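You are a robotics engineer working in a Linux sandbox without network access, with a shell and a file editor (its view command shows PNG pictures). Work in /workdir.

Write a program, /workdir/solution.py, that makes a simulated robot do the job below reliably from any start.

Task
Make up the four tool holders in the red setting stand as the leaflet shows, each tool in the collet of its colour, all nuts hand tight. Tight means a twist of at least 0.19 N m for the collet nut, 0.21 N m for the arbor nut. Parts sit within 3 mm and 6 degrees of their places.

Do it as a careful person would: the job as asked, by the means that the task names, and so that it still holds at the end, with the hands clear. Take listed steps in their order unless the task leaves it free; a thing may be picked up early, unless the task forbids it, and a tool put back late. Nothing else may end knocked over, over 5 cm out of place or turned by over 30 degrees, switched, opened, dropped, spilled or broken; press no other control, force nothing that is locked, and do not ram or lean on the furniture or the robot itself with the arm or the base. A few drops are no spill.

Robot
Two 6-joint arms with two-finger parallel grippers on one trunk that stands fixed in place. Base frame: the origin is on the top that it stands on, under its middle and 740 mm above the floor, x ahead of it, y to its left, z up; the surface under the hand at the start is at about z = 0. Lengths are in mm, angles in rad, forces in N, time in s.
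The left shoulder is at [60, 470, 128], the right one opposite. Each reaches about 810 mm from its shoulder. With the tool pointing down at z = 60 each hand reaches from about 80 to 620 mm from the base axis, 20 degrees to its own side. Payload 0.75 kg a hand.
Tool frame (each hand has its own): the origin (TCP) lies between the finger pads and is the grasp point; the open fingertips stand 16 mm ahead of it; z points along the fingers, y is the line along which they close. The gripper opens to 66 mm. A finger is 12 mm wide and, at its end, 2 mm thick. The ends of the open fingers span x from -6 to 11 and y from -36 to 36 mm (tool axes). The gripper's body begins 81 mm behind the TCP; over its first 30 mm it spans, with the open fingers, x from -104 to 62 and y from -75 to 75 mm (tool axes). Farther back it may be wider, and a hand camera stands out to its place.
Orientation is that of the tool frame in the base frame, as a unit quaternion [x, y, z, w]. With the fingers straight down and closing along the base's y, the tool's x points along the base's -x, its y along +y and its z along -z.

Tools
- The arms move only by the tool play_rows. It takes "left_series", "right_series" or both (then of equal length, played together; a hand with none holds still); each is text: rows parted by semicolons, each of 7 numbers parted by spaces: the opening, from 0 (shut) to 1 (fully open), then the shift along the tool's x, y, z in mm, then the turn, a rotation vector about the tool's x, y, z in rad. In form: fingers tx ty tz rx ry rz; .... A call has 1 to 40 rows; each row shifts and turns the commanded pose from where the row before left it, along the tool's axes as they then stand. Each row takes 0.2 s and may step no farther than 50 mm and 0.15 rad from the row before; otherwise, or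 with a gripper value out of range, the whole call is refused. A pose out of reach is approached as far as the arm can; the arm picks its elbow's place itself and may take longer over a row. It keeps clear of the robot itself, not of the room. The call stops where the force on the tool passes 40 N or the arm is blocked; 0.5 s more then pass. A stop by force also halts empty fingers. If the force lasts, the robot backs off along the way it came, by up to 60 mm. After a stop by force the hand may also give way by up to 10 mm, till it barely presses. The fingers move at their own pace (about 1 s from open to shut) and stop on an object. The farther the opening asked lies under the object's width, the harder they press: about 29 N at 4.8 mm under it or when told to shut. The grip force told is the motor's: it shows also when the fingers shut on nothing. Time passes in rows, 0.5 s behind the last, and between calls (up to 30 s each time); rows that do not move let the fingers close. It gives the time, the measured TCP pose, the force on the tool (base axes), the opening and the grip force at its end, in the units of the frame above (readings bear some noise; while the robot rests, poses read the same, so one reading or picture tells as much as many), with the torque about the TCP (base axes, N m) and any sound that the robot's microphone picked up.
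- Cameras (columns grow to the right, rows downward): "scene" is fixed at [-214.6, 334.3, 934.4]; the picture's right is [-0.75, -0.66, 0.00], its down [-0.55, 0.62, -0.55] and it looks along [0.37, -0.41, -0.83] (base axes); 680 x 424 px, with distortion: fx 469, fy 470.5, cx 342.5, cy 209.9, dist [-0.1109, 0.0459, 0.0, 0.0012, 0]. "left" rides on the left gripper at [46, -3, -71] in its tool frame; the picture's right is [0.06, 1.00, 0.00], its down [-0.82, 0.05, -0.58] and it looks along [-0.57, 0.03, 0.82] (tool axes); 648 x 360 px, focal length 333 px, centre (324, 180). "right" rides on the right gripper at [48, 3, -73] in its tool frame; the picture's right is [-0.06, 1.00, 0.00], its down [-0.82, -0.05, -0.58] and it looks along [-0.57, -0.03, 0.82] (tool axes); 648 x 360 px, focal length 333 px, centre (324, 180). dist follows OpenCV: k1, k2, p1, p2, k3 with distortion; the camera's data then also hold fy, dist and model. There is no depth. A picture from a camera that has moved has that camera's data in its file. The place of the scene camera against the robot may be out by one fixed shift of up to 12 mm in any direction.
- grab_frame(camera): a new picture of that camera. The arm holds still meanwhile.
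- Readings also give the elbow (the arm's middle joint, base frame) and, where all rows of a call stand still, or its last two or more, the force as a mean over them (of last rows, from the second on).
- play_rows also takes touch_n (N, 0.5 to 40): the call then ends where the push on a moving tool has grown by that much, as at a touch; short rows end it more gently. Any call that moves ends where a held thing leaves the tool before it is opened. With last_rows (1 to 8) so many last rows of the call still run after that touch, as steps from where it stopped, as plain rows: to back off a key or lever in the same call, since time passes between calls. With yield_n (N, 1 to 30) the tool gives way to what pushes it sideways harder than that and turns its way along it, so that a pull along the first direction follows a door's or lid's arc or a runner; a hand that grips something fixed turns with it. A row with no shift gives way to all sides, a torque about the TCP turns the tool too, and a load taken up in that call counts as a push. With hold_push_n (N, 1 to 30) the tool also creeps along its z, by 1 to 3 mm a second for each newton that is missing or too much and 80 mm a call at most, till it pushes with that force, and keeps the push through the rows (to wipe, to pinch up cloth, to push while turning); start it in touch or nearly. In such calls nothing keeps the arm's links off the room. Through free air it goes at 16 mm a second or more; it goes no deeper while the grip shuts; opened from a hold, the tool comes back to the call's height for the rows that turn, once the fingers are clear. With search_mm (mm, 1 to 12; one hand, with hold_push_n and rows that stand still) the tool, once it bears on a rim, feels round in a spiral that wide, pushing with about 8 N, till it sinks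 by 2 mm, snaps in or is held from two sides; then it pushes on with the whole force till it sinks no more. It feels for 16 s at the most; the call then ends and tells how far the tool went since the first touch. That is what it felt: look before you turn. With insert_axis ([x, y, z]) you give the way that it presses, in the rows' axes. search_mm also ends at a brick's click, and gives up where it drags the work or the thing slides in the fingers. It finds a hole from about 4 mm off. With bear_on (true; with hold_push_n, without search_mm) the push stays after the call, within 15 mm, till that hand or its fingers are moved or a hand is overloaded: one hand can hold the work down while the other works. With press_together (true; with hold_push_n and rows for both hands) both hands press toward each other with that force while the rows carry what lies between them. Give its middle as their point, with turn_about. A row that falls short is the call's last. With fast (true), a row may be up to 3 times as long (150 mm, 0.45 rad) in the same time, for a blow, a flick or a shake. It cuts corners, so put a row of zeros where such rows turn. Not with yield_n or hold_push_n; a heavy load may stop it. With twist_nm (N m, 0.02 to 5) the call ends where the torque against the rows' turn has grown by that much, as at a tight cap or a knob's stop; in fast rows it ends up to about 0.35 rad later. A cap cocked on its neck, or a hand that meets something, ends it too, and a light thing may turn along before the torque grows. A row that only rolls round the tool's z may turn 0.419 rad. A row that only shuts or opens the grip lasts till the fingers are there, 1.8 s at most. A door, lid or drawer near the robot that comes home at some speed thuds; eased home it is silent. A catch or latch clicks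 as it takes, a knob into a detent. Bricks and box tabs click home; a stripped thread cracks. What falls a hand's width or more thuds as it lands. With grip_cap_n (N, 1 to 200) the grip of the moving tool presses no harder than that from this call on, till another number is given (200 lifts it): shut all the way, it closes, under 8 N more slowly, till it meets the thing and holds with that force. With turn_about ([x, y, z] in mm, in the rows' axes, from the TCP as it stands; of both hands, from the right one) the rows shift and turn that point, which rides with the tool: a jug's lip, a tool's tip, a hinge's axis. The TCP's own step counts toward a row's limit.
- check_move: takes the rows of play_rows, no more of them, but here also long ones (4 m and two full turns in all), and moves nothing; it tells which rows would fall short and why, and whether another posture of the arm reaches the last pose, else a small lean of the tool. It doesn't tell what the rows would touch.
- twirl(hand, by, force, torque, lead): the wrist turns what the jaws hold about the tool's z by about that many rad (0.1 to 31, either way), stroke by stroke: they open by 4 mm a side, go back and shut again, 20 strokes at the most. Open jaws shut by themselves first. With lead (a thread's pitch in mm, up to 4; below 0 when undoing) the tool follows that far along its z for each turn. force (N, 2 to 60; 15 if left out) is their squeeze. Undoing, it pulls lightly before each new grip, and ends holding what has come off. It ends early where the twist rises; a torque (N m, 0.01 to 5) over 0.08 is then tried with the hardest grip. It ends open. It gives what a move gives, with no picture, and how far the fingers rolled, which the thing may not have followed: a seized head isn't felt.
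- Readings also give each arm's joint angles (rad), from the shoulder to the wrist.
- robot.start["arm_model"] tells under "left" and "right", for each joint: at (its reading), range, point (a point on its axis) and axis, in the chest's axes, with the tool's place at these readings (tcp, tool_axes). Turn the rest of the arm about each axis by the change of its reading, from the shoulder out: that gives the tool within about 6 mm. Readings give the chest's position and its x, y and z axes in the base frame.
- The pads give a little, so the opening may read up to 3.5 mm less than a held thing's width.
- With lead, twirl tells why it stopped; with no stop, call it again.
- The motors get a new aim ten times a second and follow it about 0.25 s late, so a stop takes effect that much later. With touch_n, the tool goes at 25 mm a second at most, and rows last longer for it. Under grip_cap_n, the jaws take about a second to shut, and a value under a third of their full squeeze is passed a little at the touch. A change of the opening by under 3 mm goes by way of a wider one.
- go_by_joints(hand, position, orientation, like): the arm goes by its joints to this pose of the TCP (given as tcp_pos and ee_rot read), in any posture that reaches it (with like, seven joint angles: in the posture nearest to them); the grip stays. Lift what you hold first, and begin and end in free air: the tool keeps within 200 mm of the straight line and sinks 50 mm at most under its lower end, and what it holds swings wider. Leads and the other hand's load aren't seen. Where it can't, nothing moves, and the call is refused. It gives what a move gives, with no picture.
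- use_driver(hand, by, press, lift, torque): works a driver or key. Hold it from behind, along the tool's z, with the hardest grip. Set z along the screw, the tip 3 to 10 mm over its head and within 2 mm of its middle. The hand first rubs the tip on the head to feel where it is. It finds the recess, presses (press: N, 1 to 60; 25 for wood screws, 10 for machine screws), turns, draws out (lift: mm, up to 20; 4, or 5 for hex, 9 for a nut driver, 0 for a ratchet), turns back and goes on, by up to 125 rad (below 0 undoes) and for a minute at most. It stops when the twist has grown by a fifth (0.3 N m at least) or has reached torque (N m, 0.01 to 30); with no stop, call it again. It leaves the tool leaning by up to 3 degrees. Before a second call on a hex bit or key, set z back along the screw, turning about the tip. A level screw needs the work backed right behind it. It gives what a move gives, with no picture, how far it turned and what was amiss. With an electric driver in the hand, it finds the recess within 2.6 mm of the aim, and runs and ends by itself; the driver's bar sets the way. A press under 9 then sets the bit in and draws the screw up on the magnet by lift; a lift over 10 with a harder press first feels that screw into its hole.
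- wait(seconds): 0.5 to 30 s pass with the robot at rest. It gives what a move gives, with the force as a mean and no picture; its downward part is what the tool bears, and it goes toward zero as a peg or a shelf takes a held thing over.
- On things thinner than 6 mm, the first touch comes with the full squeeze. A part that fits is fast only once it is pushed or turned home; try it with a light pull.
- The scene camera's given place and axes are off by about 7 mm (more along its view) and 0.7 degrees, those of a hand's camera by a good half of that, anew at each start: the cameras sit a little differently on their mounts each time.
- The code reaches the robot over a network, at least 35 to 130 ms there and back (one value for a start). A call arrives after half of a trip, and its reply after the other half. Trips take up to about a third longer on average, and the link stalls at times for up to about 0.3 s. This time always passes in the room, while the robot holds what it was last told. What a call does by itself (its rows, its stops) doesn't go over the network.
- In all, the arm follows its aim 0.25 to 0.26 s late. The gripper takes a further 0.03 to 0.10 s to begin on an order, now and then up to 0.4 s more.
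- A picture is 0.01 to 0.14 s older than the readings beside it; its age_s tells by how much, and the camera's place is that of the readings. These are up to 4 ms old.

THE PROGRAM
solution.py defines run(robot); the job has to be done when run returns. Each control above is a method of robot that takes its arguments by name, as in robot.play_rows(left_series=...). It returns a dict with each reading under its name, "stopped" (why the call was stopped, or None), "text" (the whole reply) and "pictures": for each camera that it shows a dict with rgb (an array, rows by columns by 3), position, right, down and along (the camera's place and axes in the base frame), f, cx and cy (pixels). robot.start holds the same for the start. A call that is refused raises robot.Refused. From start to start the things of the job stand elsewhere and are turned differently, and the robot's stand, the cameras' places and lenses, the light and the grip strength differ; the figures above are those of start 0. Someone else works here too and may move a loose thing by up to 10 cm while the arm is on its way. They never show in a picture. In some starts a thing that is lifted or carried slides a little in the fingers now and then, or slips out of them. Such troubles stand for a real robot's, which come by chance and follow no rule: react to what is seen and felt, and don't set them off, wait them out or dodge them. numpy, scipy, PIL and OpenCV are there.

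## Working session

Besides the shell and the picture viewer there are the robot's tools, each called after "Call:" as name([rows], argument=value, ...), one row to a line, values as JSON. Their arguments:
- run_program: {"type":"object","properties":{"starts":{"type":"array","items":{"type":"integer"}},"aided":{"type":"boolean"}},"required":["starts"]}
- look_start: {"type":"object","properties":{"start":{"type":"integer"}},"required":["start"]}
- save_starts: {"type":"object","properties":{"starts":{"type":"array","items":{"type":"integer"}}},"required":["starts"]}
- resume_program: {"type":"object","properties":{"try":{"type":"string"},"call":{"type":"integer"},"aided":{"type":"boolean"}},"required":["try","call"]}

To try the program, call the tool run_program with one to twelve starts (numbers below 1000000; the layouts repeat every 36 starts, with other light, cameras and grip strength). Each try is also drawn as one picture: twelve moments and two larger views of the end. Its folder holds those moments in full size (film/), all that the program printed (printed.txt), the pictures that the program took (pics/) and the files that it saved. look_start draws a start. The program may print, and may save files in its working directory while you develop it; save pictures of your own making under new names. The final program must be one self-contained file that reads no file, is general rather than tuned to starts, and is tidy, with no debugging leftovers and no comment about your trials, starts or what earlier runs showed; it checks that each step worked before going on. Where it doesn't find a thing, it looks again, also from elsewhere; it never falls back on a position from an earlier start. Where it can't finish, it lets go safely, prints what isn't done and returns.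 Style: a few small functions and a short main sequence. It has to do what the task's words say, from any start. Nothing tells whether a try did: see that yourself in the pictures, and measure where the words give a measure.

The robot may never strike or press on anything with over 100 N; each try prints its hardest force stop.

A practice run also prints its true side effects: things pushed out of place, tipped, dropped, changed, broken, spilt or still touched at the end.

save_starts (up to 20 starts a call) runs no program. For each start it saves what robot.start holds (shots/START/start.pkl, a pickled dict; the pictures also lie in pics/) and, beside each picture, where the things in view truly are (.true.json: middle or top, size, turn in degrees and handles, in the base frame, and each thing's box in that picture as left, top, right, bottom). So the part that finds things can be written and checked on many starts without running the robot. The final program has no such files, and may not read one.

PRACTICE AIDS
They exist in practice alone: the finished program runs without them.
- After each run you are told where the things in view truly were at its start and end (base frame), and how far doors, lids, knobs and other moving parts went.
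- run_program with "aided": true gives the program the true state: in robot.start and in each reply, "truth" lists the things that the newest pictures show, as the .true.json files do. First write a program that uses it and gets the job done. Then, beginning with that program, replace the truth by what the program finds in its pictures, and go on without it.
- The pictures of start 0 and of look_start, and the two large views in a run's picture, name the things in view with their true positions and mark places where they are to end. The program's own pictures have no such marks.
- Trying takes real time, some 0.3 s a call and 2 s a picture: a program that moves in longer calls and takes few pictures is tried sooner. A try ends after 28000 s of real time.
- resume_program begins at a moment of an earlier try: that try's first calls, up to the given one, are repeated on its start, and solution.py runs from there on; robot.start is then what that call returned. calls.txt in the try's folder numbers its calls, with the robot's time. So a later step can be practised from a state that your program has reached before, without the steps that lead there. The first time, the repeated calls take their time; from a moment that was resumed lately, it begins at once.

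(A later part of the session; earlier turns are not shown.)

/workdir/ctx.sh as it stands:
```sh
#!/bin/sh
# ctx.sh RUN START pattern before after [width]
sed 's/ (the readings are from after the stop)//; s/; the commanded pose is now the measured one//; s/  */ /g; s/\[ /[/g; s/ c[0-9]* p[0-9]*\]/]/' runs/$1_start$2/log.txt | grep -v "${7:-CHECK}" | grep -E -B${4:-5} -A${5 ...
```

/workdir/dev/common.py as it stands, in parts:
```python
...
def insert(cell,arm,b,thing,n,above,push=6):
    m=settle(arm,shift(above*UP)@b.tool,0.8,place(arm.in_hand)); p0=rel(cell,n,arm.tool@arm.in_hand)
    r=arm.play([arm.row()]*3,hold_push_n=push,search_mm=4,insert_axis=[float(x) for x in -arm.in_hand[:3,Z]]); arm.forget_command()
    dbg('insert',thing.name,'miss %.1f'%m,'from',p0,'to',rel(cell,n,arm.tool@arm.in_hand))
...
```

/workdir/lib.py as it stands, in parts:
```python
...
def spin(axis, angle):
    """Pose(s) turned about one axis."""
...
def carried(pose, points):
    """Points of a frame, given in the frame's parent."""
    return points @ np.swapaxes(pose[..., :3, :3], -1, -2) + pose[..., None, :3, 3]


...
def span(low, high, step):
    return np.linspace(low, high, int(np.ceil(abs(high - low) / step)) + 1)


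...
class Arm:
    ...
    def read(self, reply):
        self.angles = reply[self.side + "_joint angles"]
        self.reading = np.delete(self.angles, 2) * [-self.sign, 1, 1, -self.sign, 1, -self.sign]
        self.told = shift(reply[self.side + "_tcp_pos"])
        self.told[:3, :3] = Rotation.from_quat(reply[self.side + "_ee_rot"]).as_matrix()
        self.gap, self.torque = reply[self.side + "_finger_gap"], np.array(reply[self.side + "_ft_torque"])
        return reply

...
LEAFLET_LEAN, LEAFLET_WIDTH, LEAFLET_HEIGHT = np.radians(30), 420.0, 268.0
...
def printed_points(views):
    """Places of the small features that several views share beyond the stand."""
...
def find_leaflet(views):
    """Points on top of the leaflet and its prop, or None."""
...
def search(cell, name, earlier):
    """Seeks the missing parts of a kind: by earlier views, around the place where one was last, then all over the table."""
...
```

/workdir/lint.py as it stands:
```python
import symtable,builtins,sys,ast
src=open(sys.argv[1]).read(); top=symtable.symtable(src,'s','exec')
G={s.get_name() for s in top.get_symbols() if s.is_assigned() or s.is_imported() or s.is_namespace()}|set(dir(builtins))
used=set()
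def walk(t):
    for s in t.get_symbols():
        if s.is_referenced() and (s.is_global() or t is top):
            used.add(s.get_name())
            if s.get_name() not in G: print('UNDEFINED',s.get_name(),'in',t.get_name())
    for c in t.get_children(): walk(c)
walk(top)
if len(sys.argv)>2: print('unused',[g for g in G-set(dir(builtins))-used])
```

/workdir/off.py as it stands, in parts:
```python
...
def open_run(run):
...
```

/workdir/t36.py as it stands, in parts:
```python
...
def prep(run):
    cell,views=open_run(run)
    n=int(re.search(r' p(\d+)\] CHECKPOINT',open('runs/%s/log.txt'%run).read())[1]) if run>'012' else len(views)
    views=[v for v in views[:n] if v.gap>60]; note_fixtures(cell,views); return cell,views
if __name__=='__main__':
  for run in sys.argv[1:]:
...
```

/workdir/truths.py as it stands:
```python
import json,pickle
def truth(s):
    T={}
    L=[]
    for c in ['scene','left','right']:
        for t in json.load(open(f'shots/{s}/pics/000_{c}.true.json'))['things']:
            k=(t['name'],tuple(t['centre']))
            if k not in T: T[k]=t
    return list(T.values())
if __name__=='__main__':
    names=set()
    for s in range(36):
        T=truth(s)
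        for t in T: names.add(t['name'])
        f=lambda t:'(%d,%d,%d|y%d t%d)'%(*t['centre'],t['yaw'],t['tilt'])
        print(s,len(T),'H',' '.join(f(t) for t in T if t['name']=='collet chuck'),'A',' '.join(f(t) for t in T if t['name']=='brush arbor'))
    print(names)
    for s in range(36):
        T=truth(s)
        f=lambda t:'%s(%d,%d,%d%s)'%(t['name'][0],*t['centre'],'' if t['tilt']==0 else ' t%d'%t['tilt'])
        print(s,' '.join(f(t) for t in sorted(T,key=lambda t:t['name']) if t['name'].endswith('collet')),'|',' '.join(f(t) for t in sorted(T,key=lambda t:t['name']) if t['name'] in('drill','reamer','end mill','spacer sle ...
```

```bash
cd /workdir && cat src/f_cell.py; python t62.py 035_start97:95,96,225,98; grep -n "blue collet" runs/035_start97/log.txt | head -8 | cut -c1-200
```

```text
# ---------------------------------------------------------------- the work cell

PARKED = np.array([0.0, -0.55, 1.45, 0.0, 1.75, 0.0])
TRUNK = disc(0, 0, 55, 900)


class Cell:
    """What is known of the table: the fixtures, the parts and the room that is not known to be free."""

    def __init__(self, robot):
        self.arms = [Arm(robot, "left"), Arm(robot, "right")]
        self.stations = {arm: view_stations(arm) for arm in self.arms}
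        self.stand, self.board, self.sightings = None, None, []
        self.pots = [Thing("pot", POT, None) for _ in range(4)]
        self.rack_pots, self.sockets, self.slabs, self.things = [], [], [], []
        self.surveyed, self.last_seen, self.searches = False, {}, dict.fromkeys(KINDS, 0)
        self.vain_tries = []
        self.chance = np.random.default_rng(0)

    def set_stand(self, pose):
        self.stand = pose
        for number, pot in enumerate(self.pots):
            pot.pose = None if pose is None else pose @ shift([0, (1.5 - number) * POT_PITCH, 0])

    def around(self, without=()):
        """All solids whose place is known."""
        solids = self.pots + self.rack_pots + self.sockets + self.things
        return [thing for thing in solids if thing.pose is not None and thing not in without]

    def column(self, point, without=()):
        """The upright solids that stand over or under a point."""
        return [thing for thing in self.around(without) if thing.axis[Z] > 0.95 and length((place(thing.pose) - point)[:2]) < 12]

    def berths(self, name):
        """Places at which a part may stand in or on something. A holder may also hang between two pots of the rack."""
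        berths = [place(pot.pose) + (SEATED[name] + KEY_HEIGHT * (name in HOLDERS)) * UP for pot in self.pots]
        if name in HOLDERS:
            berths += [place(a.pose + b.pose) / 2 + RACK_POT.top * UP for a, b in combinations_with_replacement(self.rack_pots, 2)]
        return berths + [place(hole.pose) for hole in self.sockets if name in CUTTERS]

    def loose(self, names):
        return [thing for thing in self.things if thing.name in names and not thing.fitted and thing.pose is not None]

    def missing(self, name):
        return KINDS[name].count - sum(thing.name == name for thing in self.things)

    def on_board(self, points):
        if self.board is None:
            return np.zeros(len(points), bool)
        return (np.abs(carried(inverse(self.board), points)[:, :2]) < BOARD_SIZE / 2).all(1)

    def support(self, point):
        return BOARD_TOP * self.on_board(point[None])[0]

    def forget(self, thing, point):
        """Notes that a part is no longer where it was, but likely near a point."""
        self.things.remove(thing)
        self.last_seen[thing.name], self.searches[thing.name] = point, 0

    def tries_at(self, thing):
        """How often it was tried in vain to take a part from where this one is."""
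        return sum(length(point - thing.centre) < 25 for point in self.vain_tries)

    def unseen(self):
        """Points on top of the room that something unknown may take up."""
        points = grid(span(-100, 800, 4), span(-800, 800, 4), [170])
        if self.surveyed:
            points[:, Z] = max([40] + [kind.solid.top + 10 for kind in KINDS.values() if self.missing(kind.name)])
        else:
            points[points[:, X] > 450, Z] = 290
        return points

    def heights(self, without=(), cautious=False, floor=-np.inf):
        shoulders = [disc(*place(arm.base)[:2], radius, height) for arm in self.arms for radius, height in ((105, 90), (88, 170))]
        points = [TRUNK, *shoulders, *self.slabs] + ([self.unseen()] if cautious else [])
        return shared_heights(np.vstack(points + [thing.skin() for thing in self.around(without)]).tobytes(), floor)

    def parked(self, arm):
        return np.abs(arm.joints - PARKED)[:3].max() < 0.25

    def park(self, arm):
        if not self.parked(arm):
            travel(arm, self.heights(cautious=True), np.r_[PARKED[:5], np.clip(arm.joints[5], -1.5, 1.5)])

    def move(self, arm, joints, pace=1.0):
        """Takes an arm to the joints, once the other one is parked."""
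        self.park(self.arms[arm is self.arms[0]])
        travel(arm, self.heights(cautious=True), joints, pace)

    def room_to_open(self, arm, joints):
        return self.heights().clearance(carried(arm.tool_at(joints[None]), finger_points(OPEN)))[0] >= 5

    def look_from(self, arm, joints, narrow=OPEN):
        """A view from the joints. The fingers open wide for it, but only where they have room."""
        opening = OPEN if self.room_to_open(arm, joints) else narrow
        arm.opening = opening if self.room_to_open(arm, arm.joints) else min(arm.opening, opening)
        self.move(arm, joints)
        if arm.opening != opening:
            arm.set_opening(opening)
        return arm.look()


def view_stations(arm):
    """A spread of joints at which the arm's camera looks down on the table."""
    rng = np.random.default_rng(1)
    count = 30000
    eye = rng.uniform([0, -150, 240], [560, 750, 480], (count, 3)) * [1, arm.sign, 1]
    along = unit(np.c_[rng.normal(0, 0.5, (count, 2)), -np.ones(count)])
    joints = arm.solve(pointing(eye, along) @ spin(Z, rng.uniform(-np.pi, np.pi, count)) @ inverse(arm.mount))
    return joints[(np.abs(joints[:, 3]) < 1.3) & (np.abs(joints[:, 0]) < 1.7)][:2500]


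def coverage(arm, joints, points, border=25):
    """For each of the joints, which points the camera would show, and from how far."""
    seen = carried(inverse(arm.tool_at(joints) @ arm.mount), points)
    free = cv2.erode(arm.lens.between_fingers(arm.mount, OPEN).astype(np.uint8), np.ones((border, border), np.uint8))
    return lookup(free, arm.lens.project(seen)) > 0, length(seen)


def free_stations(cell, arm):
    stations = cell.stations[arm]
    return stations[arm_clearance(arm, cell.heights(cautious=True), stations, OPEN) >= 25]


def effort(arm, joints):
    """Rough time that the arm needs to get to the joints."""
    return (np.abs(joints - arm.joints) * [2, 1.5, 1.5, 1.4, 1.4, 1.4]).max(-1)


def viewpoints(cell, arm, thing, elevation):
    """Joints from which an arm's camera shows a thing well, near to some elevation, and the cost of each."""
    reach, rise, bearing, roll = grid([130, 170, 230], np.radians([30, 45, 60, 80]), circle(16), circle(8)).T
    toward = -np.c_[np.cos(rise) * np.cos(bearing), np.cos(rise) * np.sin(bearing), np.sin(rise)]
    cameras = pointing(thing.centre - (reach + thing.solid.bound)[:, None] * toward, toward) @ spin(Z, roll) @ spin(X, -0.3)
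    joints = arm.solve(cameras @ inverse(arm.mount), 0.05)
    cost = reach / 40 + 4 * np.abs(rise - elevation) + 3 * np.abs(toward @ thing.axis) * (abs(thing.axis[Z]) < 0.7) + np.abs(joints[:, 3])
    reached = np.isfinite(cost)
    joints, cost, points = joints[reached], cost[reached], thing.skin()[::len(thing.solid.skin) // 40]
    if len(joints):
        heights = cell.heights([thing, *cell.column(place(thing.pose))])
        hidden = np.array([heights.hides(eye, points + 3 * UP) for eye in place(cameras[reached])])
        cost += 12 * np.mean(hidden | ~coverage(arm, joints, points)[0], axis=1) + arm.shunned(joints)
        cost += np.where(arm_clearance(arm, cell.heights(cautious=True), joints, OPEN) < 25, np.inf, 0)
    return joints[np.isfinite(cost)], cost[np.isfinite(cost)]


def look_at(cell, arms, thing, elevation, earlier=()):
    """A good view of a thing by the best placed of some arms, from another side than the earlier views."""
    options = []
    for arm in arms:
        joints, cost = viewpoints(cell, arm, thing, elevation)
        bearings = unit(place(arm.tool_at(joints) @ arm.mount) - thing.centre)
        cost += 1.5 * length(joints - arm.joints) + sum(20 * np.maximum(bearings @ unit(view.eye - thing.centre) - 0.6, 0) for view in earlier)
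        options += [(cost.min(), arm, joints[cost.argmin()])] if len(cost) else []
    if not options:
        raise Trouble("no camera can get to the %s" % thing.name)
    _, arm, joints = min(options, key=lambda option: option[0])
    return cell.look_from(arm, joints)


# ---------------------------------------------------------------- calibration on the stand

def guess_stand(view):
    """The pose of the stand that best explains the red in a view, and how well it does (0 to 1)."""
    red = view.mask("red")
    solid = np.minimum.reduce([cv2.blur(view.plan(red * view.free, height), (19, 19)) for height in (35, 55, 80)])
    options = grid(span(150, 450, 4), span(-350, 350, 4), np.radians(span(-24, 24, 3)))
    pots = options[:, None, :2] + POT_PITCH * np.arange(-1.5, 2)[:, None] * np.c_[-np.sin(options[:, 2]), np.cos(options[:, 2])][:, None]
    values = solid[plan_cells(pots)]
    score = (values.mean(1) + values.min(1)) / 2
    x, y, yaw = options[score.argmax()]
    return shift([x, y, 0]) @ spin(Z, yaw), score.max()


def aligned_to_red(view, stand, pots, most=70):
    """The stand's pose, swung about the camera till its outline covers the red in the picture."""
    expected = np.zeros((HEIGHT + 2 * most, WIDTH + 2 * most), np.float32)
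    for pot in pots:
        cv2.fillConvexPoly(expected, cv2.convexHull((view.project(pot.skin()[::7]) + most).astype(np.int32)), 1)
    match = cv2.matchTemplate(expected, (2 * view.mask("red") - 1) * view.free, cv2.TM_CCORR)
    down, right = (most - np.array(np.unravel_index(match.argmax(), match.shape))) / view.arm.lens.focal
    return view.pose @ spin(Y, right) @ spin(X, -down) @ inverse(view.pose) @ stand


def sight_stand(cell, view, guess):
    """Measures the stand from the camera and, if that worked, corrects the calibration with it."""
    pots = [pot.at(guess @ inverse(cell.stand) @ pot.pose) for pot in cell.pots]
    start = aligned_to_red(view, guess, pots)
    pots = [pot.at(start @ inverse(guess) @ pot.pose) for pot in pots]
    pose, information, share = fit_edges([view], pots, [], start, doubt_of(0.08, 25), (14, 9, 6, 4, 2.5, 2))
    if share < 0.45:
        return False
    cell.sightings.append((view.arm, view.reading, inverse(view.pose) @ pose, np.linalg.inv(information + 1e-4 * np.eye(6))))
    adjust_calibration(cell)
    return True


def adjust_calibration(cell):
    """Fits both arms' errors and the stand's place to all sightings."""
    usual = np.tile(np.r_[[0.035] * 6, [0.007] * 3, [6.0] * 3, [1.0] * 3], 2)
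    groups = []
    for arm in cell.arms:
        own = [sighting[1:] for sighting in cell.sightings if sighting[0] is arm]
        if own:
            readings, seen, doubts = map(np.array, zip(*own))
            ahead = arm.tool_at(readings + arm.offsets) @ arm.mount @ seen
            nudges = [to_twist(inverse(ahead) @ arm.tool_at(readings + arm.offsets + nudge) @ arm.mount @ seen) for nudge in 0.0007 * np.eye(6)]
            doubts = doubts + np.einsum("kni,knj->nij", nudges, nudges) + doubt_of(0.0005, 0.15)
            groups.append((arm, readings, inverse(seen), np.linalg.inv(np.linalg.cholesky(doubts))))

    def misfit(values):
        for number, arm in enumerate(cell.arms):
            arm.set_errors(values[15 * number:15 * number + 15])
        cell.set_stand(shift([*values[30:32], 0]) @ spin(Z, values[32]))
        misses = [values[:30] / usual]
        for arm, readings, unseen, whiten in groups:
            twists = to_twist(unseen @ inverse(arm.tool_at(readings + arm.offsets) @ arm.mount) @ cell.stand)
            miss = np.einsum("nij,nj->ni", whiten, twists)
            misses.append((miss / (1 + (miss ** 2).sum(1, keepdims=True) / 50) ** 0.35).ravel())
        return np.concatenate(misses)

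    start = np.r_[cell.arms[0].errors, cell.arms[1].errors, place(cell.stand)[:2], np.arctan2(cell.stand[1, 0], cell.stand[0, 0])]
    misfit(least_squares(misfit, start, x_scale=np.r_[usual, 20, 20, 0.05], max_nfev=40, ftol=1e-5).x)


def first_sight(cell, arm):
    """Finds the stand with an arm that is not calibrated yet."""
    stations, guess, known = free_stations(cell, arm), cell.stand, cell.stand
    for _ in range(10):
        if guess is None:
            wanted = grid([230, 300, 370], span(-330, 330, 30), [50])
        else:
            wanted = carried(guess, grid([-50, 50], span(-180, 180, 30), [15, 85]))
        shown, distance = coverage(arm, stations, wanted)
        steep = place(arm.tool_at(stations) @ arm.mount)[:, 2:] / distance
        best = np.argmax((shown * steep).mean(1) - distance.mean(1) / 1000 - effort(arm, stations) / 100)
        view = cell.look_from(arm, stations[best])
        stations = stations[length(stations - stations[best]) > 0.6]
        arm.lens.balance([view])
        guess, score = guess_stand(view)
        cell.set_stand(guess if known is None else known)
        if score > 0.45 and sight_stand(cell, view, guess):
            return view
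        cell.set_stand(known)
        guess = guess if score > 0.3 and known is None else known
    raise Trouble("the %s camera does not find the stand" % arm.side)


def calibrate(cell, arm, count=10):
    """Looks at the stand from postures that differ as much as possible. Returns the views."""
    views = [first_sight(cell, arm)]
    stations, tried = free_stations(cell, arm), [arm.joints]
    while len(views) < count:
        if len(tried) > 2 * count:
            raise Trouble("the %s arm cannot be calibrated" % arm.side)
        shown, distance = coverage(arm, stations, np.vstack([pot.skin()[::300] for pot in cell.pots]))
        novelty = np.min([length((stations - joints) * [2, 1.5, 1.5, 1, 1.2, 0.5]) for joints in tried], axis=0)
        worth = np.minimum(novelty, 0.5 * len(views) + 0.3) * np.minimum(shown.mean(1), 0.8) ** 2 / distance.mean(1)
        tried.append(stations[np.argmax(worth / (1 + effort(arm, stations) / 15))])
        with suppress(Trouble):
            view = cell.look_from(arm, tried[-1])
            if sight_stand(cell, view, cell.stand):
                views.append(view)
    arm.lens.balance(views)
    return views


# ---------------------------------------------------------------- survey

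TABLE_MIDDLE, TABLE_REACH = np.array([340, -40]), np.array([380, 780])
TABLE_POINTS = grid(span(0, 700, 35), span(-780, 660, 35), [20])


def well_seen(arm, joints, points, farthest=520):
    """For each of the joints, which points the camera shows from near enough and from above."""
    shown, distance = coverage(arm, joints, points, 41)
    height = place(arm.tool_at(joints) @ arm.mount)[:, 2:] - points[:, Z]
    return shown & (distance < farthest) & (height > 0.62 * distance)


def sweep(cell, arm, points, worth, least, farthest=520):
    """Yields views of the points, the most rewarding first, while any promises more than the least worth."""
    stations = cell.chance.permutation(free_stations(cell, arm))[:700]
    seen = well_seen(arm, stations, points, farthest)
    while True:
        heights, gains = cell.heights(), seen @ worth / (1 + effort(arm, stations) / 12)
        best = np.argsort(-gains)[:25]
        clear = [seen[k] & ~heights.hides(place(arm.tool_at(stations[k]) @ arm.mount), points) for k in best]
        choice = np.argmax([gains[k] * (c @ worth) / (seen[k] @ worth + 1e-9) for k, c in zip(best, clear)])
        if clear[choice] @ worth < least:
            return
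        worth[clear[choice]] *= 0.15
        seen[best[choice]] = False
        with suppress(Trouble):
            yield cell.look_from(arm, stations[best[choice]])


16:[ 152.2 c140 p32] ['yellow collet', 'blue collet']
41:[ 221.5 c173 p38] SEARCH blue collet
42:[ 221.5 c173 p38] follow up blue collet 0.10 [ 523.25 -217.     12.83]
43:[ 238.0 c181 p40] found blue collet 0.31 [ 512.21 -215.73   24.76] [ 0.71 -0.23  0.67]
315:[ 845.3 c694 p96] look blue collet pic [95] match 0.30 [-0.35  1.12 -0.98] at [ 499.66 -210.47   12.85] [ 0.72 -0.24  0.65]
316:[ 845.3 c694 p96]    TRUE blue collet [522.0, -216.0, 17.0] yaw 109.0 tilt 0 [0.0, 34.0]
317:[ 845.3 c694 p96] TROUBLE there is no way to take the blue collet 
318:[ 852.0 c703 p97] look blue collet pic [96] match 0.28 [ 2.26 -1.1  -0.33] at [ 501.61 -212.61   12.52] [ 0.74 -0.18  0.65]
```

View /workdir/tmp/a.png

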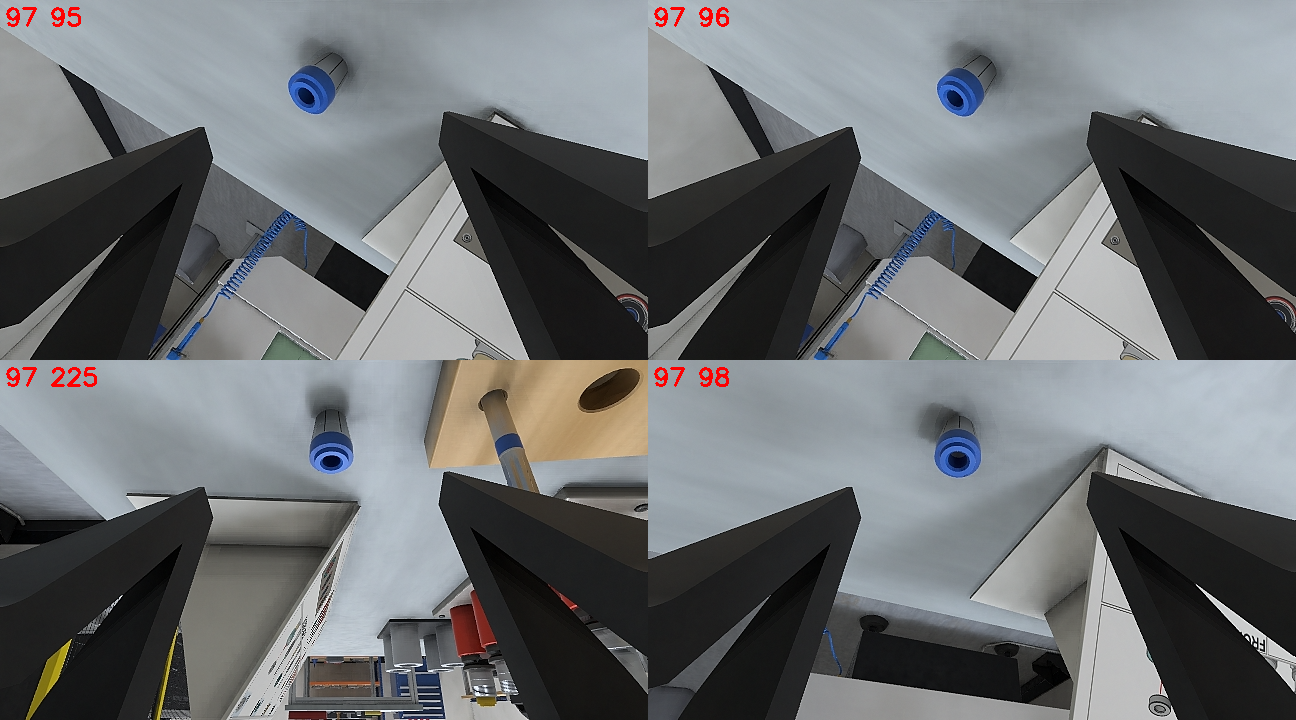

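```bash
cd /workdir && cat > t122.py <<'EOF'
from t36 import *
def cover(run):
    cell,views=open_run(run)
    m=re.search(r' p(\d+)\] CHECKPOINT',open('runs/%s/log.txt'%run).read()); sv=[v for v in views[:int(m[1])] if v.gap>60]
    pts=printed_points(sv); return cell,sv,pts
if __name__=='__main__':
  for run in sys.argv[1:]:
    cell,sv,points=cover(run)
    points = points[(np.abs(points - [580, 0, 145]) < [220, 650, 130]).all(1)]
    on_sheet, best = points[:0], None
    for yaw in np.radians(span(-30, 30, 0.5)):
        turned = carried(spin(Z, -yaw), points)
        foot = turned[:, X] - np.tan(LEAFLET_LEAN) * turned[:, Z]
        line = np.convolve(np.bincount(np.clip(foot, 0, 999).astype(int), minlength=9), np.ones(5), "same").argmax()
        if np.sum(np.abs(foot - line) < 3) > len(on_sheet):
            on_sheet, best = turned[np.abs(foot - line) < 3], (np.degrees(yaw),line)
    a=np.sort(on_sheet[:,Y]); c=find_leaflet(sv)
    print(run,len(points),len(on_sheet),'yaw %.1f line %d'%best,'across',a[:4],a[-4:],'cover y',c[:,Y].min().round(),c[:,Y].max().round(),flush=True)
EOF
python t122.py 035_start97 030_start61 028_start25; python - <<'EOF'
import sys; sys.path.insert(0,'/workdir')
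from truths import truth
for t in truth(25):
    if 'leaf' in t['name'] or 'sheet' in t['name'] or 'card' in t['name']: print(t)
print({t['name'] for t in truth(25)})
EOF
```

```text
035_start97 312 179 yaw -4.5 line 493 across [-71.97 -70.43 -69.81 -69.81] [224.89 226.34 231.26 231.96] cover y -240.0 305.0
030_start61 517 341 yaw -4.0 line 493 across [-83.01 -75.25 -74.96 -74.92] [312.69 313.21 313.52 314.95] cover y -152.0 305.0
028_start25 805 524 yaw -3.5 line 494 across [-80.89 -80.47 -80.43 -79.79] [306.89 308.64 309.69 309.85] cover y -149.0 304.0
{'spacer sleeve', 'green collet', 'reamer', 'collet nut', 'yellow collet', 'arbor nut', 'drill', 'blue collet', 'brush washer', 'deburring brush', 'brush arbor', 'collet chuck'}
```

```bash
cd /workdir && cat > t123.py <<'EOF'
from t122 import *
runs=[r for r in sorted(os.listdir('runs')) if r[:3] in ('030','031','032','033','034','035')][int(sys.argv[1])::2]
for run in runs:
    cell,sv,points=cover(run); allp=points
    points = points[(np.abs(points - [580, 0, 145]) < [220, 650, 130]).all(1)]
    on_sheet, best = points[:0], None
    for yaw in np.radians(span(-30, 30, 0.5)):
        turned = carried(spin(Z, -yaw), points)
        foot = turned[:, X] - np.tan(LEAFLET_LEAN) * turned[:, Z]
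        line = np.convolve(np.bincount(np.clip(foot, 0, 999).astype(int), minlength=9), np.ones(5), "same").argmax()
        if np.sum(np.abs(foot - line) < 3) > len(on_sheet):
            on_sheet, best = turned[np.abs(foot - line) < 3], (np.degrees(yaw),line)
    across = np.sort(on_sheet[:, Y])
    first = np.argmax(np.searchsorted(across, across + LEAFLET_WIDTH - 20) - np.arange(len(across)))
    a = across[(across >= across[first]) & (across < across[first] + LEAFLET_WIDTH - 20)]
    print('%2d'%(int(run.split('start')[1])%36),run,len(on_sheet),'yaw %.1f line %d'%best,'from %.0f to %.0f span %.0f'%(a[1],a[-2],a[-2]-a[1]),'zmax %.0f'%np.sort(on_sheet[:,Z])[-2],flush=True)
EOF
(python t123.py 0 > tmp/o0.txt 2>&1 &  python t123.py 1 > tmp/o1.txt 2>&1; wait); sort -n tmp/o0.txt tmp/o1.txt
```

```text
 0 033_start72 971 yaw 6.0 line 480 from -318 to 76 span 393 zmax 207
 1 033_start73 536 yaw 10.5 line 473 from -238 to 153 span 391 zmax 217
 2 033_start74 1707 yaw -2.5 line 496 from -124 to 270 span 394 zmax 235
 3 033_start75 1090 yaw 0.5 line 492 from -65 to 325 span 390 zmax 196
 4 030_start40 795 yaw -3.0 line 502 from -76 to 312 span 388 zmax 197
 4 033_start76 783 yaw -2.5 line 504 from -82 to 309 span 391 zmax 258
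 5 033_start77 812 yaw -4.5 line 431 from -37 to 348 span 385 zmax 260
 6 033_start78 468 yaw 1.5 line 434 from -118 to 274 span 393 zmax 215
 7 030_start43 1222 yaw 0.0 line 463 from -78 to 312 span 390 zmax 262
 7 033_start79 544 yaw -0.5 line 461 from -75 to 316 span 391 zmax 214
 8 030_start44 430 yaw 3.0 line 500 from -287 to 92 span 379 zmax 163
 8 033_start80 716 yaw 2.5 line 501 from -286 to 92 span 378 zmax 258
 9 030_start45 611 yaw -1.0 line 493 from -58 to 318 span 376 zmax 165
 9 033_start81 551 yaw -1.5 line 488 from -35 to 324 span 359 zmax 198
10 030_start46 448 yaw -3.0 line 494 from -36 to 349 span 385 zmax 226
10 034_start82 662 yaw -3.5 line 491 from -33 to 358 span 392 zmax 256
11 030_start47 631 yaw 2.0 line 506 from -272 to 120 span 392 zmax 258
11 034_start83 338 yaw 2.0 line 506 from -241 to 118 span 359 zmax 249
12 030_start48 446 yaw 2.0 line 477 from -419 to -29 span 391 zmax 213
12 034_start84 414 yaw 2.0 line 472 from -419 to -31 span 389 zmax 259
13 031_start49 406 yaw -3.5 line 493 from -77 to 321 span 398 zmax 162
13 034_start85 525 yaw -2.5 line 492 from -80 to 309 span 389 zmax 234
14 031_start50 1206 yaw 5.5 line 495 from -162 to 228 span 390 zmax 203
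14 034_start86 1158 yaw 4.5 line 495 from -152 to 236 span 388 zmax 238
15 031_start51 262 yaw -2.5 line 477 from -278 to 108 span 387 zmax 249
15 034_start87 371 yaw -3.5 line 479 from -269 to 125 span 394 zmax 204
16 031_start52 557 yaw 0.0 line 475 from -183 to 90 span 273 zmax 180
16 034_start88 653 yaw -1.0 line 477 from -176 to 214 span 389 zmax 216
17 031_start53 488 yaw 2.0 line 504 from -380 to 14 span 394 zmax 230
17 034_start89 327 yaw 2.0 line 502 from -381 to 14 span 396 zmax 259
18 031_start54 585 yaw -5.5 line 449 from -44 to 346 span 390 zmax 256
18 034_start90 491 yaw -5.5 line 449 from -47 to 346 span 393 zmax 259
19 031_start55 431 yaw -0.5 line 461 from -166 to 224 span 390 zmax 227
19 034_start91 582 yaw 0.0 line 461 from -169 to 215 span 384 zmax 227
20 031_start56 621 yaw -0.5 line 439 from -177 to 206 span 383 zmax 188
20 035_start92 424 yaw -0.5 line 438 from -187 to 206 span 393 zmax 227
21 031_start57 381 yaw 2.0 line 494 from -254 to 134 span 388 zmax 248
21 035_start93 707 yaw 3.0 line 494 from -248 to 129 span 377 zmax 214
22 031_start58 536 yaw -2.0 line 492 from -83 to 315 span 398 zmax 248
22 035_start94 734 yaw -2.0 line 492 from -83 to 314 span 397 zmax 259
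23 032_start59 430 yaw 0.5 line 502 from -176 to 170 span 346 zmax 186
23 035_start95 703 yaw 0.5 line 504 from -220 to 170 span 390 zmax 231
24 032_start60 594 yaw -2.5 line 510 from -225 to 166 span 391 zmax 234
24 035_start96 643 yaw -2.5 line 511 from -233 to 164 span 397 zmax 247
25 030_start61 341 yaw -4.0 line 493 from -75 to 314 span 389 zmax 259
25 035_start97 179 yaw -4.5 line 493 from -70 to 231 span 302 zmax 191
26 032_start62 452 yaw 7.0 line 433 from -328 to 64 span 392 zmax 183
26 035_start98 776 yaw 7.5 line 430 from -338 to 60 span 398 zmax 254
27 032_start63 534 yaw -1.0 line 496 from -380 to 10 span 390 zmax 217
27 035_start99 530 yaw -0.5 line 496 from -386 to 11 span 397 zmax 251
28 030_start64 758 yaw -2.5 line 429 from -186 to 167 span 353 zmax 152
28 035_start100 345 yaw -2.5 line 428 from -227 to 166 span 393 zmax 213
29 032_start65 526 yaw -4.0 line 509 from -232 to 159 span 391 zmax 186
29 035_start101 630 yaw -5.0 line 511 from -212 to 169 span 381 zmax 212
30 032_start66 430 yaw 3.5 line 446 from -217 to 171 span 388 zmax 228
31 030_start67 359 yaw 6.5 line 493 from -149 to 236 span 385 zmax 154
32 032_start68 702 yaw -0.5 line 496 from -57 to 333 span 390 zmax 166
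33 032_start69 598 yaw -3.0 line 493 from -148 to 245 span 393 zmax 258
34 032_start70 600 yaw -1.5 line 492 from -49 to 332 span 381 zmax 194
35 032_start71 1288 yaw -3.0 line 490 from 8 to 398 span 390 zmax 212
```

```bash
cd /workdir && ./ctx.sh 035 93 "DONE drill" 0 105 150 "CHECK\|settle\|believed" | head -110
```

```text
[745.3] DONE drill 0
[749.5] look reamer pic [90] match 0.50 [-0.1 -0.5 -0.03] at [455.84 -217.06 7.8 ] [-0. 0. 1.]
[749.5] TRUE reamer [453.0, -223.0, 58.0] yaw -90.0 tilt 0 [8.0, 108.0]
[749.5] PLAN reamer cost 3.3 take 1.4 from [455.72 -216.83 57.8 ] to [295.9 76.38 118. ] [0. 0. 1.]
[753.2] look reamer pic [90, 91] match 0.17 [-0. 0. -0.] at [455.84 -217. 7.8 ] [-0. 0. 1.]
[761.0] gripped reamer right h 76 tilt -36 gap 8.4
[762.9] slide 0
[762.9] load reamer pic 92 share 0.80 gap 8.4 [0.02 -0.03 0.02 1.11 0.09 0.99]
[762.9] TRUE reamer [451.0, -225.0, 110.0] yaw -90.0 tilt 1 [59.0, 160.0]
[768.5] slide 0
[768.5] load reamer pic 93 share 0.42 gap 8.4 [-0.11 0.02 -0.07 1.52 0.08 1.01]
[768.5] TRUE reamer [295.0, 73.0, 227.0] yaw 53.0 tilt 1 [177.0, 277.0]
[768.5] target share 0.71 [0.15 -0.24 0.02]
[770.9] over the hole 3.3
[779.3] peck 0 0 [1. 0.35 32.02]
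[783.6] peck 1.7 0 [1.79 -0.05 33.02]
[789.7] peck -1.7 0 [4.43 8.21 32.31]
[793.2] peck 0 1.5 [2.75 0.33 32.97]
[796.7] peck 0 -1.5 [0.5 3.76 33.33]
[804.6] peck 3.2 0 [-3.03 -2.48 19.61]
[805.8] slid to 10 [-1.39 -0.21 7.79]
[806.9] slid to 0 [-0.32 -0.31 0.73]
[806.9] put at [-2.12 -3.09 0.75]
[806.9] TRUE reamer [288.0, 64.0, 171.0] yaw 57.0 tilt 16 [122.0, 220.0]
[808.6] let go [0.01 0.43 2.71]
[813.7] look reamer pic [94] match 0.04 [-0.29 -0.28 -0.49] at [295.5 76.09 117.51] [0. 0. 1.]
[820.9] look reamer pic [95] match 0.08 [0.02 0.47 -0.49] at [296.01 76.9 117.51] [-0. -0. 1.]
[826.4] look reamer pic [96] match 0.04 [0.23 -0.06 -0.5 ] at [296.1 76.32 117.5 ] [0. -0. 1.]
[826.4] TRUE reamer [290.0, 33.0, 17.0] yaw 117.0 tilt 90 [10.0, 24.0]
[826.4] SEARCH reamer
[830.9] follow up reamer 0.37 [284.81 35.55 30.55]
[837.2] found reamer 0.33 [290.75 35.64 12.01] [-0.9 -0.42 -0.15]
[837.2] TROUBLE the reamer was not where it had been 
[846.5] look reamer pic [100] match 0.37 [-0.8 -1.72 1.14] at [334.12 55.67 21.87] [-0.88 -0.43 -0.17]
[846.5] merit 16.72 reversed 15.71
[846.5] TRUE reamer [290.0, 33.0, 17.0] yaw 117.0 tilt 90 [10.0, 24.0]
[846.5] TROUBLE there is no way to take the reamer 
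[852.9] look reamer pic [101] match 0.36 [-0.23 -0.04 0.33] at [333.87 55.54 22.54] [-0.88 -0.43 -0.18]
[852.9] merit 17.06 reversed 15.66
[852.9] TRUE reamer [290.0, 33.0, 17.0] yaw 117.0 tilt 90 [10.0, 24.0]
[852.9] TROUBLE there is no way to take the reamer 
[859.8] look reamer pic [102] match 0.37 [0.44 0.66 0.21] at [333.71 57.88 21.33] [-0.87 -0.47 -0.15]
[859.8] merit 17.38 reversed 15.44
[859.8] TRUE reamer [290.0, 33.0, 17.0] yaw 117.0 tilt 90 [10.0, 24.0]
[859.8] TROUBLE there is no way to take the reamer 
[865.9] look reamer pic [103] match 0.39 [-0.62 1.22 -0.09] at [333.18 59.15 20.51] [-0.87 -0.47 -0.14]
[865.9] merit 17.44 reversed 14.97
[865.9] TRUE reamer [290.0, 33.0, 17.0] yaw 117.0 tilt 90 [10.0, 24.0]
[865.9] TROUBLE there is no way to take the reamer 
[870.5] SEARCH reamer
[872.5] follow up reamer 0.39 [285.28 36.24 30.58]
[878.6] found reamer 0.37 [291.77 36.08 17.22] [0.89 0.46 -0.02]
[883.4] look reamer pic [107] match 0.40 [0.38 -1.69 0.14] at [248.15 10.66 17.98] [0.88 0.47 -0.01]
[883.4] merit 16.69 reversed 15.20
[883.4] TRUE reamer [290.0, 33.0, 17.0] yaw 117.0 tilt 90 [10.0, 24.0]
[883.4] SHOVE reamer left cost 23.9 [-18.47 -16.84 0. ] tool [356.23 67.01 27.36] [-0.64 0. -0.76]
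[901.3] TRUE reamer [279.0, 28.0, 17.0] yaw 118.0 tilt 90 [11.0, 23.0]
[911.6] found reamer 0.29 [279.67 29.52 13.34] [0.88 0.37 -0.31]
[916.7] look reamer pic [110] match 0.31 [-0.06 1.45 5.62] at [238.05 7.36 33.64] [0.83 0.47 -0.29]
[916.7] merit 14.78 reversed 15.68
[916.7] TRUE reamer [279.0, 28.0, 17.0] yaw 118.0 tilt 90 [11.0, 23.0]
[916.7] PLAN reamer cost 11.0 take 10.2 from [274.62 28.13 20.72] to [295.9 76.38 118. ] [0. 0. 1.]
[921.1] look reamer pic [110, 111] match 0.28 [-0.94 0.17 -0.49] at [315.25 52.41 6.44] [-0.83 -0.48 0.28]
[926.4] gripped reamer left h 76 tilt 24 gap 8.3
[928.2] slide 0
[928.2] load reamer pic 112 share 0.55 gap 8.2 [-0.35 -0. 0.16 0.02 0.09 0.51]
[928.2] TRUE reamer [278.0, 27.0, 72.0] yaw 120.0 tilt 90 [66.0, 79.0]
[935.1] slide 0
[935.1] load reamer pic 113 share 0.63 gap 8.2 [-0.04 0.02 0.01 0.14 -0.15 -1.13]
[935.1] TRUE reamer [296.0, 72.0, 221.0] yaw -68.0 tilt 164 [171.0, 270.0]
[935.1] target share 0.00 [0. 0. 0.]
[937.6] over the hole 7.6
[946.3] peck 0 0 [3.89 -5.63 31.56]
[954.3] peck 1.7 0 [3.64 -4.03 31.86]
[956.9] peck -1.7 0 [-1.52 2.24 21.02]
[958.1] slid to 11 [0.89 1.47 12.44]
[959.4] slid to 0 [-0.24 1.42 3.96]
[959.4] put at [-1.27 2.77 3.96]
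[959.4] TRUE reamer [293.0, 76.0, 173.0] yaw -71.0 tilt 149 [127.0, 219.0]
[961.1] let go [-0.48 2.33 3.66]
[965.9] look reamer pic [114] match 0.08 [0.09 0.28 -0.47] at [295.98 76.36 117.53] [0. 0.01 1. ]
[972.9] look reamer pic [115] match 0.10 [0.19 0.08 -0.46] at [295.64 76.59 117.55] [0.01 -0. 1. ]
[980.1] look reamer pic [116] match 0.01 [-0.03 -0. -0.5 ] at [295.9 76.36 117.5 ] [-0. 0. 1.]
[980.1] TRUE reamer [175.0, 38.0, 5.0] yaw 81.0 tilt 90 [-2.0, 12.0]
[980.1] SEARCH reamer
[980.1] follow up reamer 0.43 [178.33 37.98 5.01]
[994.9] found reamer 0.34 [176.54 45.93 5.92] [-0.99 0.14 -0.02]
[994.9] TROUBLE the reamer was not where it had been 
[1012.7] look reamer pic [119] match 0.36 [0.24 -3.58 0.11] at [226.07 34.1 4.5 ] [-0.99 0.17 0.03]
[1012.7] merit 17.11 reversed 15.08
[1012.7] TRUE reamer [175.0, 38.0, 5.0] yaw 81.0 tilt 90 [-2.0, 12.0]
[1012.7] PLAN reamer cost 11.9 take 5.9 from [176.78 42.35 6.03] to [295.9 76.38 118. ] [0. 0. 1.]
[1016.2] look reamer pic [119, 120] match 0.36 [0.25 -1.33 0.61] at [226.45 33.75 4.5 ] [-0.99 0.15 0.04]
[1021.2] gripped reamer left h 62 tilt -75 gap 8.7
[1023.1] slide 0
[1023.1] load reamer pic 121 share 0.58 gap 8.7 [0.01 -0.02 -0.02 0.47 -0.07 0.83]
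[1023.1] TRUE reamer [177.0, 38.0, 58.0] yaw 82.0 tilt 90 [51.0, 65.0]
[1027.7] slide 0
[1027.7] load reamer pic 122 share 0.73 gap 8.7 [-0.01 -0.03 -0.1 0.2 -0.05 0.18]
[1027.7] TRUE reamer [296.0, 72.0, 224.0] yaw 157.0 tilt 3 [174.0, 275.0]
[1027.7] target share 0.43 [0.35 0.11 0.04]
[1031.1] over the hole 1.7
[1034.6] peck 0 0 [-0.69 0.25 24.62]
[1035.8] slid to 15 [-0.83 0.6 16.48]
[1037.0] slid to 6 [-0.3 -0.13 10.84]
[1038.3] slid to 0 [-0.42 -0.07 4.05]
```

```bash
cd /workdir && ./ctx.sh 035 92 "drill was not" 14 12 150 "CHECK\|settle\|believed"; grep -h "over the hole" runs/035_*/log.txt | awk '{print $NF}' | sort -n | tr '\n' ' '; echo; grep -h "\] slide" runs/035_*/log.txt | awk '{print $NF}' | sort -n | uniq -c; grep -h "SEAT drill" runs/035_*/log.txt | cut -c1-90
```

```text
[870.4] peck 0 -1.5 [-0.44 0.14 20.64]
[871.7] slid to 11 [1.6 0.55 12.6 ]
[873.0] slid to 0 [2.25 -0.7 1.81]
[873.0] put at [1.06 -0.2 1.81]
[873.0] TRUE drill [244.0, 102.0, 169.0] yaw 161.0 tilt 28 [125.0, 214.0]
[874.8] SOUND heard: thud F[-2.0, -2.5, -1.8] T[0.04, -0.04, -0.02] gap 24.5
[874.8] let go [2.36 -1.54 0.84]
[880.4] look drill pic [110] match 0.00 [0.22 -0.43 -0.49] at [242.11 109.17 117.51] [-0. 0. 1.]
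[887.6] look drill pic [111] match 0.00 [0.34 0.37 -0.49] at [242.29 110.06 117.51] [-0. -0. 1.]
[891.4] look drill pic [112] match 0.00 [-0.16 -0.37 0.2 ] at [241.71 109.48 118.2 ] [-0. -0. 1.]
[891.4] TRUE drill [266.0, 60.0, 16.0] yaw 86.0 tilt 90 [11.0, 21.0]
[891.4] SEARCH drill
[899.6] follow up drill 0.32 [265.94 60.73 14.86]
[911.5] found drill 0.36 [263.74 61.58 15.21] [1. -0.05 -0. ]
[911.5] TROUBLE the drill was not where it had been 
[930.7] look drill pic [117] match 0.41 [-1.42 0.8 -0.51] at [214.91 64.69 13.16] [1. -0.05 0.03]
[930.7] merit 21.40 reversed 11.94
[930.7] TRUE drill [266.0, 60.0, 16.0] yaw 86.0 tilt 90 [11.0, 21.0]
[930.7] PLAN drill cost 27.7 take 19.3 from [262.33 62.39 14.7 ] to [241.82 109.68 118. ] [0. 0. 1.]
[935.8] look drill pic [117, 118] match 0.44 [-1.54 0.28 0.72] at [213.37 65.09 14.25] [1. -0.05 0.02]
[940.8] gripped drill left h 62 tilt -60 gap 6.6
[942.7] slide 0
[942.7] load drill pic 119 share 0.56 gap 6.6 [-0. -0.02 0.01 -0. 0.02 -0.6 ]
[942.7] TRUE drill [266.0, 59.0, 65.0] yaw 86.0 tilt 90 [60.0, 70.0]
[951.7] slide 0
[951.7] load drill pic 120 share 0.73 gap 6.5 [-0.06 -0.05 -0.11 0.08 -0.01 -0.39]
[951.7] TRUE drill [247.0, 106.0, 221.0] yaw -6.0 tilt 1 [173.0, 268.0]
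0.6 1.1 1.2 1.2 1.7 1.9 2.0 2.9 2.9 3.2 3.3 3.5 3.5 3.5 3.7 3.7 3.8 3.9 4.1 4.2 4.3 4.6 4.8 4.9 5.0 5.2 5.2 5.4 7.1 7.6 
     60 0
[ 798.7 c750 p107] SEAT drill [-0.69  0.22  0.22] tilt 0.4
[ 660.3 c626 p89] SEAT drill [-0.86  0.21 -0.02] tilt 0.3
[ 969.6 c954 p122] SEAT drill [-0.37 -0.03 -0.46] tilt 0.5
[ 745.3 c738 p90] SEAT drill [-0.13 -0.31  0.46] tilt 0.4
[ 814.8 c708 p98] SEAT drill [1.4  0.5  1.26] tilt 0.4
[ 759.0 c772 p96] SEAT drill [ 1.61  0.61 -0.48] tilt 0.4
[ 799.4 c785 p112] SEAT drill [-0.35  0.14  0.19] tilt 0.2
[ 761.7 c707 p95] SEAT drill [ 0.04 -0.3   0.9 ] tilt 0.2
[ 727.9 c647 p94] SEAT drill [-0.25 -0.37 -0.49] tilt 0.1
```

```bash
cd /workdir && wc -l src/*.py && cat build.sh && ls dev
```

```text
   108 src/a_geometry.py
   242 src/b_solids.py
   224 src/c_vision.py
   231 src/d_arm.py
   226 src/e_room.py
   297 src/f_cell.py
    95 src/g_find.py
   287 src/h_parts.py
   277 src/i_plan.py
   590 src/j_work.py
  2577 total
#!/bin/sh
cd /workdir; cat src/[a-z]_*.py > lib.py; cat lib.py dev/hooks.py "$@" > solution.py; python lint.py solution.py
common.py
e1.py
e2.py
e3.py
hooks.py
k0.py
r1.py
r10.py
r2.py
r3.py
r4.py
r5.py
r6.py
r7.py
r8.py
r9.py
v0.py
```

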